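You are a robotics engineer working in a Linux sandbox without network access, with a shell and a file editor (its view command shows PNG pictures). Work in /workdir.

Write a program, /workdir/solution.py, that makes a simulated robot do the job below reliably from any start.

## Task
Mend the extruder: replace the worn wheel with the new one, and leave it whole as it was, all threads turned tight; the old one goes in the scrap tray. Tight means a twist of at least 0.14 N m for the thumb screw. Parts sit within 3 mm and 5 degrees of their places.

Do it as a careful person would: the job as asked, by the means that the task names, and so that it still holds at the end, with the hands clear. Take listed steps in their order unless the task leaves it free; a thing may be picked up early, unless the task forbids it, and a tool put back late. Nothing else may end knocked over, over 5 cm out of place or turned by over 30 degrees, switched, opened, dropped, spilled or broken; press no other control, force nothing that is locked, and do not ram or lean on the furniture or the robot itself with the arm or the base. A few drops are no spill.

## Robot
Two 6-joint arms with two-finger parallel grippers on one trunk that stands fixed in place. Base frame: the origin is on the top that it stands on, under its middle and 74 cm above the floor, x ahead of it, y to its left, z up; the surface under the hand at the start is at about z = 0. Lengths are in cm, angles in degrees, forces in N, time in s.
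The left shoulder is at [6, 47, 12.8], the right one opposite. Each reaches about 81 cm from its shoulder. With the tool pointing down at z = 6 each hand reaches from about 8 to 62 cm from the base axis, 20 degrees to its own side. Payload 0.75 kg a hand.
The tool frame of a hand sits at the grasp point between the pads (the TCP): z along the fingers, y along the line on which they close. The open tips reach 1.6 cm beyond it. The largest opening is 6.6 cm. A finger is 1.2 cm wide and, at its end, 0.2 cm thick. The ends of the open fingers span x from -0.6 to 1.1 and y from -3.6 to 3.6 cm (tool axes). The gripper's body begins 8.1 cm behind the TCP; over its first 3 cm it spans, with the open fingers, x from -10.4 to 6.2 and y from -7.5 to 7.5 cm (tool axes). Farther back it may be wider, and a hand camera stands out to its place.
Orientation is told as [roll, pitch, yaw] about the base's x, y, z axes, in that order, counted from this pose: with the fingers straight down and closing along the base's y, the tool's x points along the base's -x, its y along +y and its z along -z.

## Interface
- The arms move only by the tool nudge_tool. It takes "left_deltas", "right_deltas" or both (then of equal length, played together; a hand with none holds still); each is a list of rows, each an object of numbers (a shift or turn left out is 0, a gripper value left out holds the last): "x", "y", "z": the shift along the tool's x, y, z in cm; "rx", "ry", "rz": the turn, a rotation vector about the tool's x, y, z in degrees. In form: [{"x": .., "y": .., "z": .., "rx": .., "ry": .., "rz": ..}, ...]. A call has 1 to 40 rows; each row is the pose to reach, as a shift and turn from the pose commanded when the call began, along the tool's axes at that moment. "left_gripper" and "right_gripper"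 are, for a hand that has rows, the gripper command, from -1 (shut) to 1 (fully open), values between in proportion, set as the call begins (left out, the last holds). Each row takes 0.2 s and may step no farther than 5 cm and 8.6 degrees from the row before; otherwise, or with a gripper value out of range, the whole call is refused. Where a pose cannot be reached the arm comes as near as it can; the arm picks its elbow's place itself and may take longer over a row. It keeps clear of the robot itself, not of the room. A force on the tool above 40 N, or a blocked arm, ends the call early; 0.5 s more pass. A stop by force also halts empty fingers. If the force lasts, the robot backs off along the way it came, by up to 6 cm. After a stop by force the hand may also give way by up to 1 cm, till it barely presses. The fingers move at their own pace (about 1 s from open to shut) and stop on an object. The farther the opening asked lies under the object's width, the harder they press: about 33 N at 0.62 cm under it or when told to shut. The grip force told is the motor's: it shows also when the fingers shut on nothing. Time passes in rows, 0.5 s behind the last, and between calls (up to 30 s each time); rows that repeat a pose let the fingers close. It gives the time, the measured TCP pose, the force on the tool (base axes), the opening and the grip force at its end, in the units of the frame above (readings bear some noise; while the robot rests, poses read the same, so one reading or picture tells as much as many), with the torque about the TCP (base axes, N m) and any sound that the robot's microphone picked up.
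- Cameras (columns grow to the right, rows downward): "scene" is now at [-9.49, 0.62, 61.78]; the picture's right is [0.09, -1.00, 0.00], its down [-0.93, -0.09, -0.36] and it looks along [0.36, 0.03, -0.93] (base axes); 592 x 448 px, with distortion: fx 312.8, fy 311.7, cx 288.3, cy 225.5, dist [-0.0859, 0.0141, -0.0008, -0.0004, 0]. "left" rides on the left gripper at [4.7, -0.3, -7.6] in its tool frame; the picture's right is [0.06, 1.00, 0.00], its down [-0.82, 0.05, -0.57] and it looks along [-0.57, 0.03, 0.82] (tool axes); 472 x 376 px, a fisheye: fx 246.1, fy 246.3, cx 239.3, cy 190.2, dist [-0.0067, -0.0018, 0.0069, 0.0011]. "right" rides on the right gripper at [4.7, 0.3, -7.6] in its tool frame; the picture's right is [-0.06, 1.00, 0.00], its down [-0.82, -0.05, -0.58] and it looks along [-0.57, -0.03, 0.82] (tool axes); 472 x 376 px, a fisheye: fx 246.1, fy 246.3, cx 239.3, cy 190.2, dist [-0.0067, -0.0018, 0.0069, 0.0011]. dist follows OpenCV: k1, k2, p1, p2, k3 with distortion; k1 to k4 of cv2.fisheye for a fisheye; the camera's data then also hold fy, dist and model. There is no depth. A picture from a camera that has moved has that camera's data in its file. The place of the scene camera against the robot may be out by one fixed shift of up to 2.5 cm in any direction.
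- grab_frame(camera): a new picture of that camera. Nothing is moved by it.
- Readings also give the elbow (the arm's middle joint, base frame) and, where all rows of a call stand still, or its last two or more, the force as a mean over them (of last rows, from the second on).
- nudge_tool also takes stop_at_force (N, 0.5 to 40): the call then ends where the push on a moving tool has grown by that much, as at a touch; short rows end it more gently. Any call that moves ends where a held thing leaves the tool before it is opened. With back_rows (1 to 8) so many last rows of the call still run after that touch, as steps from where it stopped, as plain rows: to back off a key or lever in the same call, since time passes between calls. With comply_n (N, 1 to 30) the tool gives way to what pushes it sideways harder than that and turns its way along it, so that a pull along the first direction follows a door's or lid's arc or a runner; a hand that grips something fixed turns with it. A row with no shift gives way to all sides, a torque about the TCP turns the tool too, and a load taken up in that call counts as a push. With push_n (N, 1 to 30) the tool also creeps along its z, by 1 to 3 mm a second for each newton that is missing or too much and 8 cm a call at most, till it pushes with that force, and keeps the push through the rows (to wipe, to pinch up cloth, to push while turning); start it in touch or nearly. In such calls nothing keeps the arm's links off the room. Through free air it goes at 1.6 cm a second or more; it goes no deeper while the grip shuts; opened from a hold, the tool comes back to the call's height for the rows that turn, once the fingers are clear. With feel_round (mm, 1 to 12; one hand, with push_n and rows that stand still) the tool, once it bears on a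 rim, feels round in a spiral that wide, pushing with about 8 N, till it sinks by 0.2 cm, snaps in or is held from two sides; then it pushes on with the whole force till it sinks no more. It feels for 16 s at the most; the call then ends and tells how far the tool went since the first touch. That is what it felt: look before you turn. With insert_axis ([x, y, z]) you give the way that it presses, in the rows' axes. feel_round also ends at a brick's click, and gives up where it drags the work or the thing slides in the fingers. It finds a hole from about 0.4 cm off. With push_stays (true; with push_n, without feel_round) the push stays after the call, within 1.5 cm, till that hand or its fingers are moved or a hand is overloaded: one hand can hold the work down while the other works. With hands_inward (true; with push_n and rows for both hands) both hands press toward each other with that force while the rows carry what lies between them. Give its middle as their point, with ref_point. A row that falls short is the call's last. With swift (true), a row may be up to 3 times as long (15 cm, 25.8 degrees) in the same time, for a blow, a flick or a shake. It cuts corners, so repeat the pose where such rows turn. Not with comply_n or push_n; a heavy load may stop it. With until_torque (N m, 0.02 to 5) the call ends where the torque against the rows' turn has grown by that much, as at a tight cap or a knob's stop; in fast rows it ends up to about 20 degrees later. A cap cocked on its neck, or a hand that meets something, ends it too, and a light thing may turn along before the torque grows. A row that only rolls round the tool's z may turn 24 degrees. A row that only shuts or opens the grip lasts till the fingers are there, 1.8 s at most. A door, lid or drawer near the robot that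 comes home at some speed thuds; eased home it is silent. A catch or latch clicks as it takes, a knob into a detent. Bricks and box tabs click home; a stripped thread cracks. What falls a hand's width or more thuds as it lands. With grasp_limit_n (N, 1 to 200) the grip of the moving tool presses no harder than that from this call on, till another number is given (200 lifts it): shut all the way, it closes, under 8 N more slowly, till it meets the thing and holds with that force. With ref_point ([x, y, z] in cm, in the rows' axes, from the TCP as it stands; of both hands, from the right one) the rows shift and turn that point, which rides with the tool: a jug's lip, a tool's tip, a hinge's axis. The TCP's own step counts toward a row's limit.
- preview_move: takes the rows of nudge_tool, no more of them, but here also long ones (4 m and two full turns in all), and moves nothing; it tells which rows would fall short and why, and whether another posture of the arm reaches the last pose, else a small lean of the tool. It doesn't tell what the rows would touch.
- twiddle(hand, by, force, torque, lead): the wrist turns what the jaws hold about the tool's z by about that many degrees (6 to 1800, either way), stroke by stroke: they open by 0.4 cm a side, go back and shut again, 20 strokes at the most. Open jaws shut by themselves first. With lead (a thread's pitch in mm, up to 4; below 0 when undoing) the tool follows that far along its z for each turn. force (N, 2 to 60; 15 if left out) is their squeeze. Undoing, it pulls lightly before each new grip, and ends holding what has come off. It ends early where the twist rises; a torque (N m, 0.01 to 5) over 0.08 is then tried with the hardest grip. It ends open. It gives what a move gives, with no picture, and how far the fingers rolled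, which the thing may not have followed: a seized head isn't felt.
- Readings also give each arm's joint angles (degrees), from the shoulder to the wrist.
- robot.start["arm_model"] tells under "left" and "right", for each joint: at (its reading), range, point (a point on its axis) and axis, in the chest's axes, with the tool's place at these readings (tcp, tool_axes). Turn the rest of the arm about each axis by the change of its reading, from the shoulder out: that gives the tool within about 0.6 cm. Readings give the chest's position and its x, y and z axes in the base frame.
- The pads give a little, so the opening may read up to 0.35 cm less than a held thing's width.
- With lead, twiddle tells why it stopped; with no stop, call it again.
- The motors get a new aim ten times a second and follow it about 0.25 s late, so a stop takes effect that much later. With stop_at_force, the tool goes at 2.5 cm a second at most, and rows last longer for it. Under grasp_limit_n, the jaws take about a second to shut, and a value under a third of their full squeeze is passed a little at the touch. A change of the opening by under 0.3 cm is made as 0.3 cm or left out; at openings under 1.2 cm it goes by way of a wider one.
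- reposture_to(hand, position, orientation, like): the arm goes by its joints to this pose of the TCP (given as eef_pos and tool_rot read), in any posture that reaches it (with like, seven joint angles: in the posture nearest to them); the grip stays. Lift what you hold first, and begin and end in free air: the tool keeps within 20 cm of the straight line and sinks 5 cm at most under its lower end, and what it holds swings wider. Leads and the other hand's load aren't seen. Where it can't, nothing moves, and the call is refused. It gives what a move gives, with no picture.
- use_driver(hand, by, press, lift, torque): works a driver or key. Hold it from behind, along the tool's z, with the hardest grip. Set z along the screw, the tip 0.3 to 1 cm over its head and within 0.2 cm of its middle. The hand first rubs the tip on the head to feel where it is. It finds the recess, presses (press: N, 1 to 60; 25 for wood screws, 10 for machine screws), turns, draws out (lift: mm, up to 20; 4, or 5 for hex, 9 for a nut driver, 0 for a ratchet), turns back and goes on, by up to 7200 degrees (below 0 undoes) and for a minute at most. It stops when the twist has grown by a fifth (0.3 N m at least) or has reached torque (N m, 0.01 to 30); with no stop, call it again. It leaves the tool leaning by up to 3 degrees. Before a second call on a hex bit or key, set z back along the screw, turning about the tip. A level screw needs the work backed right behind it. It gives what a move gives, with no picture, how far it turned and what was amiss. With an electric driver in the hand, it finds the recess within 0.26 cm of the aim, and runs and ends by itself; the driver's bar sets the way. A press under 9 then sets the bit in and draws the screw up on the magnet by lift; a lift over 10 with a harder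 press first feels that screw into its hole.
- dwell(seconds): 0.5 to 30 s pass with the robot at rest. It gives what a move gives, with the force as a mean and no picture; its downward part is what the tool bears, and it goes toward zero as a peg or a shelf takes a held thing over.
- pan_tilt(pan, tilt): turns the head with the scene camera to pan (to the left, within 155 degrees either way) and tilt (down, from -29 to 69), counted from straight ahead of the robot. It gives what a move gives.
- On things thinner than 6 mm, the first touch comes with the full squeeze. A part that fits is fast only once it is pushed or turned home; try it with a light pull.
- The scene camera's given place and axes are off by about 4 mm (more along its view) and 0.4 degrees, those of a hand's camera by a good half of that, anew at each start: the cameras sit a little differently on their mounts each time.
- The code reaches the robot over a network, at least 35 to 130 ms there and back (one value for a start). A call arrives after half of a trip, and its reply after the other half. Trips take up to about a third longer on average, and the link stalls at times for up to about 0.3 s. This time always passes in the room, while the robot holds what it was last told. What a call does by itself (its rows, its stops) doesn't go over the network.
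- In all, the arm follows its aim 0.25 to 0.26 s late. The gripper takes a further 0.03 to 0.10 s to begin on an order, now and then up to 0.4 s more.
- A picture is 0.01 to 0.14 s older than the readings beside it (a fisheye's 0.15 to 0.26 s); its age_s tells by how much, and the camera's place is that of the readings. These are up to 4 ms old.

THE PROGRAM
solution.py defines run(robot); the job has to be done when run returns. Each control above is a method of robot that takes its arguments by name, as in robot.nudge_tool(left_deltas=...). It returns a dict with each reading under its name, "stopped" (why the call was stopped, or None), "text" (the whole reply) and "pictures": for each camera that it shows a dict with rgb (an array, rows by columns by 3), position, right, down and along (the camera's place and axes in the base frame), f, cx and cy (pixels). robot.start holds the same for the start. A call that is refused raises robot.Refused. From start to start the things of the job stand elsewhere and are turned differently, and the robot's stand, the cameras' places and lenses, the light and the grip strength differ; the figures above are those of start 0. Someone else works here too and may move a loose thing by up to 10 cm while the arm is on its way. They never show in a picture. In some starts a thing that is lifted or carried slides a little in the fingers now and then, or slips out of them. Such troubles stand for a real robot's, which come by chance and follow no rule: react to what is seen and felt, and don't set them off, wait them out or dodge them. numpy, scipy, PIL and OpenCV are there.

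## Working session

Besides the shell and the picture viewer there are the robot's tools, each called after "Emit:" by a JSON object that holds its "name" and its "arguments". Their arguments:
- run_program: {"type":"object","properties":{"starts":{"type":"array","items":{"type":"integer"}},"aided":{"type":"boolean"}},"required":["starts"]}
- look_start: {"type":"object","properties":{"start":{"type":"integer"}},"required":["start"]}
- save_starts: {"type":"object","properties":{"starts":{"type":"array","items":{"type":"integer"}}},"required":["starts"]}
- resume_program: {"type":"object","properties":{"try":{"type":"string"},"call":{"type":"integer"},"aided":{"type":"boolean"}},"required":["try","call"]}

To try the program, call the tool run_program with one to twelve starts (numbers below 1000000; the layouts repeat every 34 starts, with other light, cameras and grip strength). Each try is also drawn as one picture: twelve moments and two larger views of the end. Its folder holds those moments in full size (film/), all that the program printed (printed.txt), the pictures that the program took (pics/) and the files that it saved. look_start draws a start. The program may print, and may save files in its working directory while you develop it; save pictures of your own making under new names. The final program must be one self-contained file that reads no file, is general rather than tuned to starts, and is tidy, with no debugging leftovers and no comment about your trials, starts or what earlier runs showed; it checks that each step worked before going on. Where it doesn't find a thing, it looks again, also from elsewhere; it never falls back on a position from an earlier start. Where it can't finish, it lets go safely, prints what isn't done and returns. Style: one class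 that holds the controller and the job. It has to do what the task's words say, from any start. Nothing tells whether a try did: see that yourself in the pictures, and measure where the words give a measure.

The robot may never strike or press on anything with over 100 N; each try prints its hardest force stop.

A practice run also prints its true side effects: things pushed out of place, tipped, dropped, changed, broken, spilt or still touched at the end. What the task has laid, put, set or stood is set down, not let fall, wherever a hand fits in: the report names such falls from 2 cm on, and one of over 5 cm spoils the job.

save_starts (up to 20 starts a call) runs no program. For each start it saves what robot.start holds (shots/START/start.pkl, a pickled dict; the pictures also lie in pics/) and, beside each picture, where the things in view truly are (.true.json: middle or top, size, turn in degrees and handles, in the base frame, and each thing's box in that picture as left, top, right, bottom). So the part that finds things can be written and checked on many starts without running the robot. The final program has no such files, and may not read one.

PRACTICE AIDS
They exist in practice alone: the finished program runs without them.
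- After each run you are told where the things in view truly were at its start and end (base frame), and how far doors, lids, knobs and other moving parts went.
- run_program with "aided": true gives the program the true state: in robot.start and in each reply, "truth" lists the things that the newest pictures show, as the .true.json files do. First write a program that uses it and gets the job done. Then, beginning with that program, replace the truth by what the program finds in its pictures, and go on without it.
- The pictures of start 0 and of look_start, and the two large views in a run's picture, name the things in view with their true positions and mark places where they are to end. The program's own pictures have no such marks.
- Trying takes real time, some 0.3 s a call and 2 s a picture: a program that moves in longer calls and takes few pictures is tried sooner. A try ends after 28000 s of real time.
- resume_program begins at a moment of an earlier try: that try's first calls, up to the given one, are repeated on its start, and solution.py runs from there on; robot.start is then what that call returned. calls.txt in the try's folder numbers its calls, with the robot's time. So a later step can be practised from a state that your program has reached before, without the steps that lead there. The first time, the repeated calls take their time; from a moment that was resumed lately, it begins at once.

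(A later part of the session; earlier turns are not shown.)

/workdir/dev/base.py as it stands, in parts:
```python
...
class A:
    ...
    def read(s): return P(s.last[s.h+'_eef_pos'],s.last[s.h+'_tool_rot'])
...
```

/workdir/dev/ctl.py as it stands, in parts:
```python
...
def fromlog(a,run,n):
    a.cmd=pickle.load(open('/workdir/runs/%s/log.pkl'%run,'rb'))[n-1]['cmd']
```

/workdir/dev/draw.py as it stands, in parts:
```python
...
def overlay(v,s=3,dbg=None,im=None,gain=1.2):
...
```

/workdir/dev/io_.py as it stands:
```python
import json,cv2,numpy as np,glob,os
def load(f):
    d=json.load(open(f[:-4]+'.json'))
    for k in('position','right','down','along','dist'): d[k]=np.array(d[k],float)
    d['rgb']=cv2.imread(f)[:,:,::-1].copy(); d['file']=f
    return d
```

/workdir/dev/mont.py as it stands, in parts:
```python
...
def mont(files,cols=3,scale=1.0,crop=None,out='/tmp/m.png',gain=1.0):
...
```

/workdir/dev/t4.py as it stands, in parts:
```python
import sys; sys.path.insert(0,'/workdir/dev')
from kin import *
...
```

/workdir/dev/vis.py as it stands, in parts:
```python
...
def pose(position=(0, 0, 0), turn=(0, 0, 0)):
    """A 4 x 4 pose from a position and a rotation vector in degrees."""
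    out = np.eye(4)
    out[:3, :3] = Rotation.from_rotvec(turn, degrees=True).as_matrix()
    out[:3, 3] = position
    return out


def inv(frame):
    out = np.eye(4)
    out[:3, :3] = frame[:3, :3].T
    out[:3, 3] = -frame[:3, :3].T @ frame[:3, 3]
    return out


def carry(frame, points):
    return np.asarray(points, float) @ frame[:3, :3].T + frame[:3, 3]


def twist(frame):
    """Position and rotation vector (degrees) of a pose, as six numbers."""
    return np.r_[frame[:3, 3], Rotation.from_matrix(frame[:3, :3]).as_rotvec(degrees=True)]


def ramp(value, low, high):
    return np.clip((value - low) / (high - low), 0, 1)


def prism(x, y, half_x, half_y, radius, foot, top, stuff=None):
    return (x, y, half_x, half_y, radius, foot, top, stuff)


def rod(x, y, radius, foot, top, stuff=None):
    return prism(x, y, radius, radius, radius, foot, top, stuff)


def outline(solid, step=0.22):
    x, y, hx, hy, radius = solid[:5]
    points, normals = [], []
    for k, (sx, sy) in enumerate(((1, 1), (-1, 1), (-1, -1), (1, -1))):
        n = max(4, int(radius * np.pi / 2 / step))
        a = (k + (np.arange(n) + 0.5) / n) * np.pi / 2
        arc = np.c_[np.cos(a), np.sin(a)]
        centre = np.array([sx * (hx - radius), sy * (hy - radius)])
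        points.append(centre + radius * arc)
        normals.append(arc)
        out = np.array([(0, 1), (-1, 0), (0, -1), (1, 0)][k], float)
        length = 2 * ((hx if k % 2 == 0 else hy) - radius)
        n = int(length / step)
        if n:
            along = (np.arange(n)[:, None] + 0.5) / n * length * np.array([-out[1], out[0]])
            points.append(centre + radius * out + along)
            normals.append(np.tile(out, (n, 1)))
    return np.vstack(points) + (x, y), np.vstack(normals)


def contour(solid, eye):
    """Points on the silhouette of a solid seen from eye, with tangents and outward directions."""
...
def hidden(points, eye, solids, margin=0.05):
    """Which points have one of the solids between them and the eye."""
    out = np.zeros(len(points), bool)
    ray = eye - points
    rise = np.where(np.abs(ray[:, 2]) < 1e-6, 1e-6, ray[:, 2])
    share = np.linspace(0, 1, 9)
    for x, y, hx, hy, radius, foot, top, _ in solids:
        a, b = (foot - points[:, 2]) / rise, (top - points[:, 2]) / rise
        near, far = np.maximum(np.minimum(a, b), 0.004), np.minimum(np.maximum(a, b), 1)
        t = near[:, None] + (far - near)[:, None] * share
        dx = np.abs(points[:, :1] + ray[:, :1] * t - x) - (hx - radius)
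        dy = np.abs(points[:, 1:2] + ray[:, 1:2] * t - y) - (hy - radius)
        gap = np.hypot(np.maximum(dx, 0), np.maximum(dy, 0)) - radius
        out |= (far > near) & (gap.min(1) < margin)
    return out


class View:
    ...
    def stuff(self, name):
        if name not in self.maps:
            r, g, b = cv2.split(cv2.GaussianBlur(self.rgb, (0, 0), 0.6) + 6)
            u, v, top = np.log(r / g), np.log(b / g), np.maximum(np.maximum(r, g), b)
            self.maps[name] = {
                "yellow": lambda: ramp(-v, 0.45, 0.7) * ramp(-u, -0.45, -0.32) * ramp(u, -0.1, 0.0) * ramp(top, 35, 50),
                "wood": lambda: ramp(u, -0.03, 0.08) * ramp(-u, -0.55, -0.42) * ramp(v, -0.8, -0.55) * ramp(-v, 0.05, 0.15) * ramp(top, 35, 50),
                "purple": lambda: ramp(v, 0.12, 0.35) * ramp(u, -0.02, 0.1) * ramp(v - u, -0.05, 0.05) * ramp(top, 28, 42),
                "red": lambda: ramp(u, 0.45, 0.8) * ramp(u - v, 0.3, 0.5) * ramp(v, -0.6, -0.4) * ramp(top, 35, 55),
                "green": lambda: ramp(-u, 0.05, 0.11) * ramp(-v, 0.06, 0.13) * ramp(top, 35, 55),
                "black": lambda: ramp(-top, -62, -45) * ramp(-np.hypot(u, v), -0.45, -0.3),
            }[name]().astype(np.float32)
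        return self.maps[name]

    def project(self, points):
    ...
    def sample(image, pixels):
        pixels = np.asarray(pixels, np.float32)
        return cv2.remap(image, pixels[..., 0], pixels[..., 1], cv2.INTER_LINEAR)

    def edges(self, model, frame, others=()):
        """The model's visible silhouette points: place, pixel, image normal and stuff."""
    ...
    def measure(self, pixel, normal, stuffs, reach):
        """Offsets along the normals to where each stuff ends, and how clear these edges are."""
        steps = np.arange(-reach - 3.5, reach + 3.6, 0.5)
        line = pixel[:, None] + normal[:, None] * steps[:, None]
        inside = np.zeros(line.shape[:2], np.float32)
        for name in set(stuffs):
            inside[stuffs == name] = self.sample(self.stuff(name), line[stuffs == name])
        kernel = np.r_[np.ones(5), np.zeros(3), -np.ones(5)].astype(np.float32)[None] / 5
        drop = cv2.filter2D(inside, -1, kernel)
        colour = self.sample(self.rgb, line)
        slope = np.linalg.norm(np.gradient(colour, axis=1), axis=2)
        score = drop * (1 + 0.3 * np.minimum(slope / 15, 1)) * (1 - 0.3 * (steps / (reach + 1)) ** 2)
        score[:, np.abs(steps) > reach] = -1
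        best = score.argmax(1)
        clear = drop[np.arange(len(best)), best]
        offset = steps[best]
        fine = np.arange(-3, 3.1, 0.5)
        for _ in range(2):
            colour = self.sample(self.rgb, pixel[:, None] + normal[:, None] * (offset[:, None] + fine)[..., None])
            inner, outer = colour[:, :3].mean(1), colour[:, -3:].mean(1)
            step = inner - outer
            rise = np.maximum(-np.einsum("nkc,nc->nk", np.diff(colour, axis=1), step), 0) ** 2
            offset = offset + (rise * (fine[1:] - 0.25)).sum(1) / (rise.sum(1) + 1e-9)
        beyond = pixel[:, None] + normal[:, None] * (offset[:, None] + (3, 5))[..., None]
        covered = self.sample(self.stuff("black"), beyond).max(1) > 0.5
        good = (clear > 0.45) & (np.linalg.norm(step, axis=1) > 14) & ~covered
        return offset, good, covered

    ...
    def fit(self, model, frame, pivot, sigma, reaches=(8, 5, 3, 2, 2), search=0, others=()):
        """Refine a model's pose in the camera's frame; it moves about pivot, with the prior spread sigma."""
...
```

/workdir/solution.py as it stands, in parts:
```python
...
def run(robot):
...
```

View /tmp/m.png

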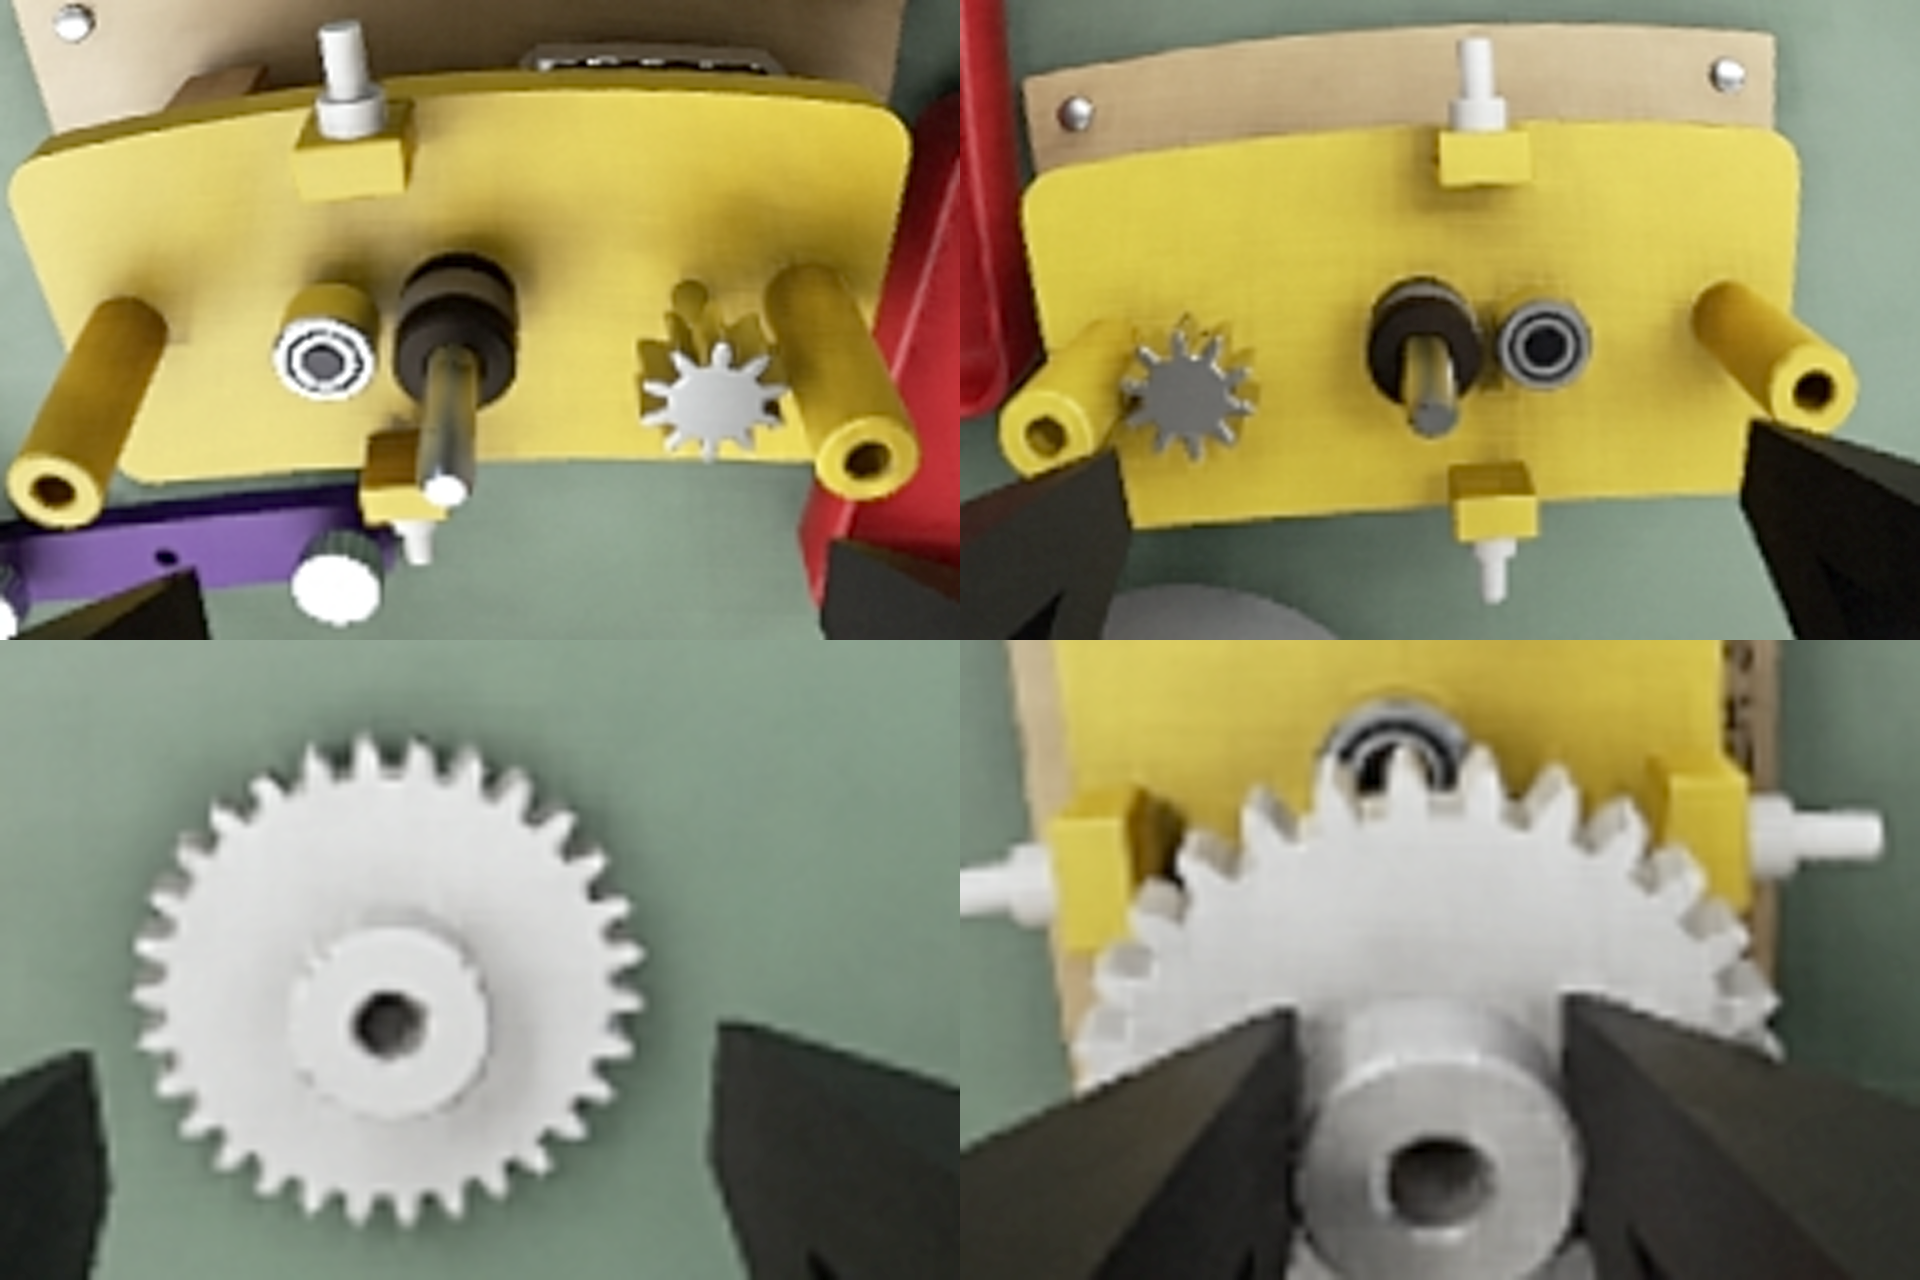

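```bash
cd /workdir; python3 - <<'EOF'
import re
s=open('dev/vis.py').read()
s=s.replace('''                "black": lambda''','''                "hole": lambda: -np.log(r + g + b) / 0.7,
                "grey": lambda: ramp(v, -0.45, -0.25),
                "white": lambda: ramp(-np.hypot(u, v), -0.22, -0.1) * ramp(top, 80, 130),
                "black": lambda''')
s=s.replace('''covered = self.sample(self.stuff("black"), beyond).max(1) > 0.5''','''covered = self.sample(self.stuff("black"), beyond).min(1) > 0.5''')
s=s.replace('''ramp(-top, -62, -45) * ramp(-np.hypot(u, v), -0.45, -0.3)''','''ramp(-top, -62, -45) * ramp(-np.hypot(u, v), -0.45, -0.3) * ramp(u, -0.2, -0.12)''')
s=s.replace('''    for x, y, hx, hy, radius, foot, top, _ in solids:
''','''    for x, y, hx, hy, radius, foot, top, _ in solids:
        if top == foot:
            continue
''')
s=s.replace("near, far = np.maximum(np.minimum(a, b), 0.004)","near, far = np.maximum(np.minimum(a, b), 0.006)")
s=s.replace("step=0.22","step=0.2")
open('dev/vis.py','w').write(s)
EOF
cat > dev/ba.py <<'EOF'
import sys,time; sys.path.insert(0,'/workdir/dev')
from io_ import *; from base import *; from draw import *; from mont import mont
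from scipy.spatial import cKDTree
def views(run,lo=0,hi=9999):
    out=[]
    for i,l in enumerate(pickle.load(open('/workdir/runs/%s/log.pkl'%run,'rb'))):
        if 'pic' in l and lo<=i+1<=hi and l['pic']['model']=='fisheye': out.append((run[:3]+'/%d'%(i+1),View(l['pic'])))
    return out
def bundle(data,make,g,free,iters=4,prior=None):
    # data: list of dict(v, T, kind)
    for it in range(iters):
        H=np.zeros((len(free),)*2); b=np.zeros(len(free)); tot=[];n=0
        for d in data:
            v=d['v']; M=make(g,d['kind'])
            r=v.fit(M,d['T'],d.get('pivot',pose((0,0,9))),d.get('sigma',(1,1,1,4,4,4)),reaches=(3,2,2)); d['T']=T=r['frame']; d['r']=r
            pts,px,nr,st,idx=v.edges(M,T); off,good,cov=v.measure(px,nr,st,2)
            w=good/(1+(off/.6)**2)**2
            piv=d.get('pivot',pose((0,0,9)))
            Jp=np.stack([((v.project(carry(piv@pose(1e-3*e[:3],1e-3*e[3:])@inv(piv)@T,pts))-px)*nr).sum(1)*1e3 for e in np.eye(6)],1)
            Jg=[]
            for k in free:
                col=np.zeros(len(px))
                for sg in (1,-1):
                    g2=dict(g); g2[k]+=.004*sg; M2=make(g2,d['kind'])
                    for i in set(idx):
                        if M2[i]==M[i]: continue
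                        p2=v.project(carry(T,contour(M2[i],inv(T)[:3,3])[0])); m=idx==i
                        dist,j=cKDTree(p2).query(px[m]); col[m]+=sg*np.where(dist<.6,((p2[j]-px[m])*nr[m]).sum(1),0)/.008
                Jg.append(col)
            Jg=np.array(Jg).T
            A_=Jp.T@(Jp*w[:,None])+np.diag(np.maximum(np.array(d.get('sigma',(1,1,1,4,4,4)),float),1e-4)**-2); B=Jp.T@(Jg*w[:,None])
            H+=Jg.T@(Jg*w[:,None])-B.T@np.linalg.solve(A_,B); b+=Jg.T@(w*off)-B.T@np.linalg.solve(A_,Jp.T@(w*off))
            tot.append(r['rms']); n+=r['count']
        st=np.linalg.solve(H+np.eye(len(free))*20,b)
        for k,s_ in zip(free,st): g[k]+=s_
        print(it,'rms %.3f n %d'%(np.mean(tot),n),' '.join('%s=%.3f'%(k,g[k]) for k in free))
    print('sd',dict(zip(free,np.sqrt(np.diag(np.linalg.inv(H+np.eye(len(free))))).round(3).tolist())))
EOF
cat > dev/t5.py <<'EOF'
from ba import *
g=dict(bx=4.5,by=7,bt=.75,b0=0.0,px=3.03,py=5.7,pr=.6,pf=4.8,pt=5.4,pcx=0,pcy=0,por=.6,ph=.25,iy=-1.55,ir=.62,it=6.3,brx=1.2,bry=5.6,brr=.7,brh=.3,brf=8.7,pz=8.7)
def make(g,kind):
    M=[prism(0,0,g['bx'],g['by'],0.05,g['b0'],g['bt'],'wood'),prism(g['pcx'],g['pcy'],g['px'],g['py'],g['pr'],g['pf'],g['pt'],'yellow'),
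       prism(2.75,-.8,.3,.55,0,5.4,6.6),prism(-2.75,-.8,.3,.55,0,5.4,6.6),prism(3.6,-.8,.7,.33,0,5.8,6.4),prism(-3.6,-.8,.7,.33,0,5.8,6.4),rod(0,3,.9,7,7.7),rod(0,0,.27,5.4,9.2),rod(0,0,.7,5.4,7),prism(0,3,2.2,2.2,.3,.75,4.8),prism(0,-3.5,2,.8,0,.75,4.8)]
    for y in(4.6,-4.6):
        M+=[rod(0,y,g['por'],5.4,g['pz'],'yellow')]
        if kind<2: M+=[rod(0,y,g['ph'],g['pz'],g['pz'],'hole')]
    if kind==0: M+=[rod(0,g['iy'],g['ir'],g['it'],g['it'],'grey')]
    if kind>0: M+=[rod(0,0,2.4,7,7.6),rod(0,0,.9,7.6,8.6)]
    if kind==2: M+=[prism(0,0,g['brx'],g['bry'],g['brr'],g['brf'],9.5,'purple'),rod(0,0,g['brh'],9.5,9.5,'hole'),rod(0,4.6,1.03,9.5,10.9),rod(0,-4.6,1.03,9.5,10.9)]
    return M
E=pose((12,-6,0))
V4=[('004/'+f[-13:-10],View(load(f))) for f in sorted(glob.glob('/workdir/runs/004_start1/pics/0*_right.png'))[1:]]
data=[dict(n=n,v=v,kind=k) for vs,k in ((V4,2),(views('006_start1',0,20),2),(views('010_start1',0,6),1),(views('009_start1',15,26),1),(views('010_start1',40),0)) for n,v in vs]
for d in data:
    v=d['v']; T0=v.read.copy(); T0=pose(T0[:3,3],(0,-3.5,1))@pose(-T0[:3,3])@T0
    d['T']=v.fit(make(g,d['kind']),inv(T0)@E,pose((0,0,9)),(1,1,1,4,4,4),reaches=(10,8,5,3,2,2),search=30)['frame']
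bundle(data,make,g,['bx','by','bt','px','py','pr','pf','pcx','pcy','por','ph','iy','ir','it','brr','brh','brx','bry','brf'],5)
for d in data:
    v=d['v'];T=E@inv(d['T']);print(d['n'],d['kind'],'yaw %4.0f'%(np.degrees(np.arctan2(v.read[1,0],v.read[0,0]))-90),T[:3,3]-v.read[:3,3],twist(T@inv(v.read))[3:],'%.2f %d %.2f'%(d['r']['share'],d['r']['count'],d['r']['rms']),d['r']['spread'][3:])
mont([overlay(d['v'],2)[:520,140:800] for d in [data[i] for i in (5,14,16,-3,-9,-10)]],3)
EOF
cd dev; python3 t5.py
```

```text
0 rms 0.367 n 8126 bx=4.505 by=7.010 bt=0.729 px=2.980 py=5.672 pr=0.623 pf=4.655 pcx=0.002 pcy=0.004 por=0.599 ph=0.252 iy=-1.547 ir=0.602 it=6.344 brr=0.658 brh=0.313 brx=1.207 bry=5.621 brf=8.702
1 rms 0.376 n 9550 bx=4.507 by=7.012 bt=0.708 px=2.941 py=5.646 pr=0.622 pf=4.545 pcx=-0.002 pcy=0.009 por=0.597 ph=0.258 iy=-1.557 ir=0.587 it=6.397 brr=0.639 brh=0.319 brx=1.209 bry=5.629 brf=8.695
2 rms 0.296 n 10144 bx=4.505 by=7.008 bt=0.701 px=2.923 py=5.630 pr=0.617 pf=4.515 pcx=-0.006 pcy=0.013 por=0.596 ph=0.265 iy=-1.556 ir=0.582 it=6.420 brr=0.624 brh=0.320 brx=1.207 bry=5.619 brf=8.693
3 rms 0.263 n 10167 bx=4.504 by=7.006 bt=0.696 px=2.917 py=5.623 pr=0.617 pf=4.524 pcx=-0.007 pcy=0.014 por=0.595 ph=0.269 iy=-1.558 ir=0.579 it=6.446 brr=0.625 brh=0.320 brx=1.206 bry=5.612 brf=8.696
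4 rms 0.256 n 10162 bx=4.503 by=7.005 bt=0.694 px=2.914 py=5.620 pr=0.618 pf=4.537 pcx=-0.007 pcy=0.014 por=0.595 ph=0.271 iy=-1.563 ir=0.577 it=6.466 brr=0.625 brh=0.320 brx=1.206 bry=5.608 brf=8.698
sd {'bx': 0.006, 'by': 0.009, 'bt': 0.023, 'px': 0.003, 'py': 0.004, 'pr': 0.014, 'pf': 0.03, 'pcx': 0.002, 'pcy': 0.003, 'por': 0.004, 'ph': 0.003, 'iy': 0.013, 'ir': 0.008, 'it': 0.035, 'brr': 0.028, 'brh': 0.005, 'brx': 0.003, 'bry': 0.015, 'brf': 0.027}
004/006 2 yaw   -3 [-0.14  0.23 -0.47] [-0.89 -3.54  0.33] 0.83 336 0.33 [0.1  0.18 0.12]
004/008 2 yaw   41 [ 0.15  0.37 -0.39] [-0.9  -3.7   0.41] 0.91 387 0.21 [0.13 0.13 0.1 ]
004/011 2 yaw   86 [ 0.28  0.62 -0.19] [-0.66 -3.78  0.36] 0.93 433 0.20 [0.15 0.09 0.09]
004/013 2 yaw -228 [ 0.1   0.86 -0.05] [-0.41 -3.76  0.54] 0.96 368 0.22 [0.15 0.14 0.1 ]
004/016 2 yaw -184 [-0.29  0.95  0.02] [-0.31 -3.92  0.47] 0.87 307 0.24 [0.14 0.19 0.11]
004/018 2 yaw   87 [ 0.24  0.62 -0.21] [-0.64 -3.68  1.  ] 0.98 405 0.22 [0.13 0.06 0.07]
004/021 2 yaw   -3 [-0.08  0.15 -0.55] [-0.81 -3.23  0.95] 0.85 258 0.24 [0.11 0.17 0.1 ]
004/024 2 yaw   -3 [-0.08  0.16 -0.56] [-0.82 -3.21  0.91] 0.87 258 0.24 [0.11 0.17 0.09]
004/027 2 yaw   86 [ 0.39  0.62 -0.1 ] [-0.97 -3.66  1.42] 0.89 418 0.30 [0.15 0.07 0.07]
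004/029 2 yaw   -4 [-0.18  0.03 -0.5 ] [-1.49 -2.74  1.6 ] 0.85 342 0.39 [0.12 0.14 0.09]
006/4 2 yaw   86 [ 0.25  0.6  -0.19] [-0.62 -3.76  0.7 ] 0.94 439 0.19 [0.13 0.08 0.08]
006/7 2 yaw   86 [ 0.32  0.55 -0.21] [-0.94 -3.63  1.22] 0.93 388 0.25 [0.12 0.08 0.07]
006/13 2 yaw   85 [ 0.37  0.55 -0.25] [-0.94 -3.56  1.43] 0.91 365 0.26 [0.11 0.08 0.07]
006/20 2 yaw   85 [ 0.37  0.59 -0.22] [-1.04 -3.56  1.47] 0.92 284 0.26 [0.13 0.14 0.08]
010/2 1 yaw -265 [ 0.23  0.68 -0.27] [-0.82 -3.79  1.16] 0.82 352 0.28 [0.12 0.1  0.07]
010/4 1 yaw -185 [-0.28  0.97 -0.08] [-0.23 -3.78  1.06] 0.81 258 0.25 [0.12 0.16 0.08]
010/6 1 yaw   86 [ 0.24  0.62 -0.27] [-0.74 -3.76  1.29] 0.85 363 0.24 [0.11 0.09 0.07]
009/15 1 yaw   85 [ 0.23  0.63 -0.3 ] [-0.86 -3.77  1.15] 0.93 373 0.20 [0.12 0.09 0.07]
009/17 1 yaw   -4 [-0.09  0.1  -0.62] [-1.02 -3.24  1.08] 0.70 212 0.26 [0.14 0.21 0.09]
009/19 1 yaw -101 [-0.62  0.5  -0.33] [-0.55 -3.26  1.22] 0.75 310 0.23 [0.13 0.09 0.08]
009/26 1 yaw -103 [-0.6   0.49 -0.32] [-0.55 -3.21  1.18] 0.76 246 0.21 [0.14 0.12 0.08]
010/40 0 yaw   85 [ 0.25  0.58 -0.27] [-0.8  -3.76  1.13] 0.93 392 0.24 [0.12 0.09 0.07]
010/42 0 yaw -185 [-0.26  0.96 -0.06] [-0.28 -3.7   1.17] 0.80 279 0.28 [0.12 0.16 0.08]
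010/44 0 yaw -184 [-0.45  1.22  0.13] [ 0.37 -3.31  1.82] 0.58 236 0.30 [0.13 0.22 0.1 ]
010/46 0 yaw -125 [-0.59  0.69 -0.19] [-0.21 -3.3   1.34] 0.77 265 0.23 [0.12 0.1  0.08]
010/48 0 yaw -229 [ 0.08  0.88 -0.09] [-0.49 -3.82  1.31] 0.83 312 0.22 [0.11 0.1  0.07]
010/50 0 yaw   40 [ 0.14  0.28 -0.48] [-0.87 -3.54  1.19] 0.77 296 0.30 [0.12 0.12 0.08]
010/52 0 yaw   -5 [-0.19  0.1  -0.65] [-1.16 -3.41  1.23] 0.69 227 0.31 [0.17 0.21 0.1 ]
010/54 0 yaw  -64 [-0.56  0.23 -0.55] [-0.76 -3.09  1.33] 0.69 257 0.26 [0.14 0.11 0.08]
010/56 0 yaw   -5 [-0.11  0.23 -0.31] [-0.04 -3.14  1.37] 0.69 193 0.34 [0.19 0.26 0.1 ]
010/58 0 yaw   40 [ 0.16  0.27 -0.56] [-1.17 -3.52  1.2 ] 0.84 314 0.22 [0.11 0.1  0.08]
010/60 0 yaw   84 [ 0.22  0.41 -0.54] [-2.06 -3.53  1.6 ] 0.82 289 0.27 [0.12 0.14 0.08]
```

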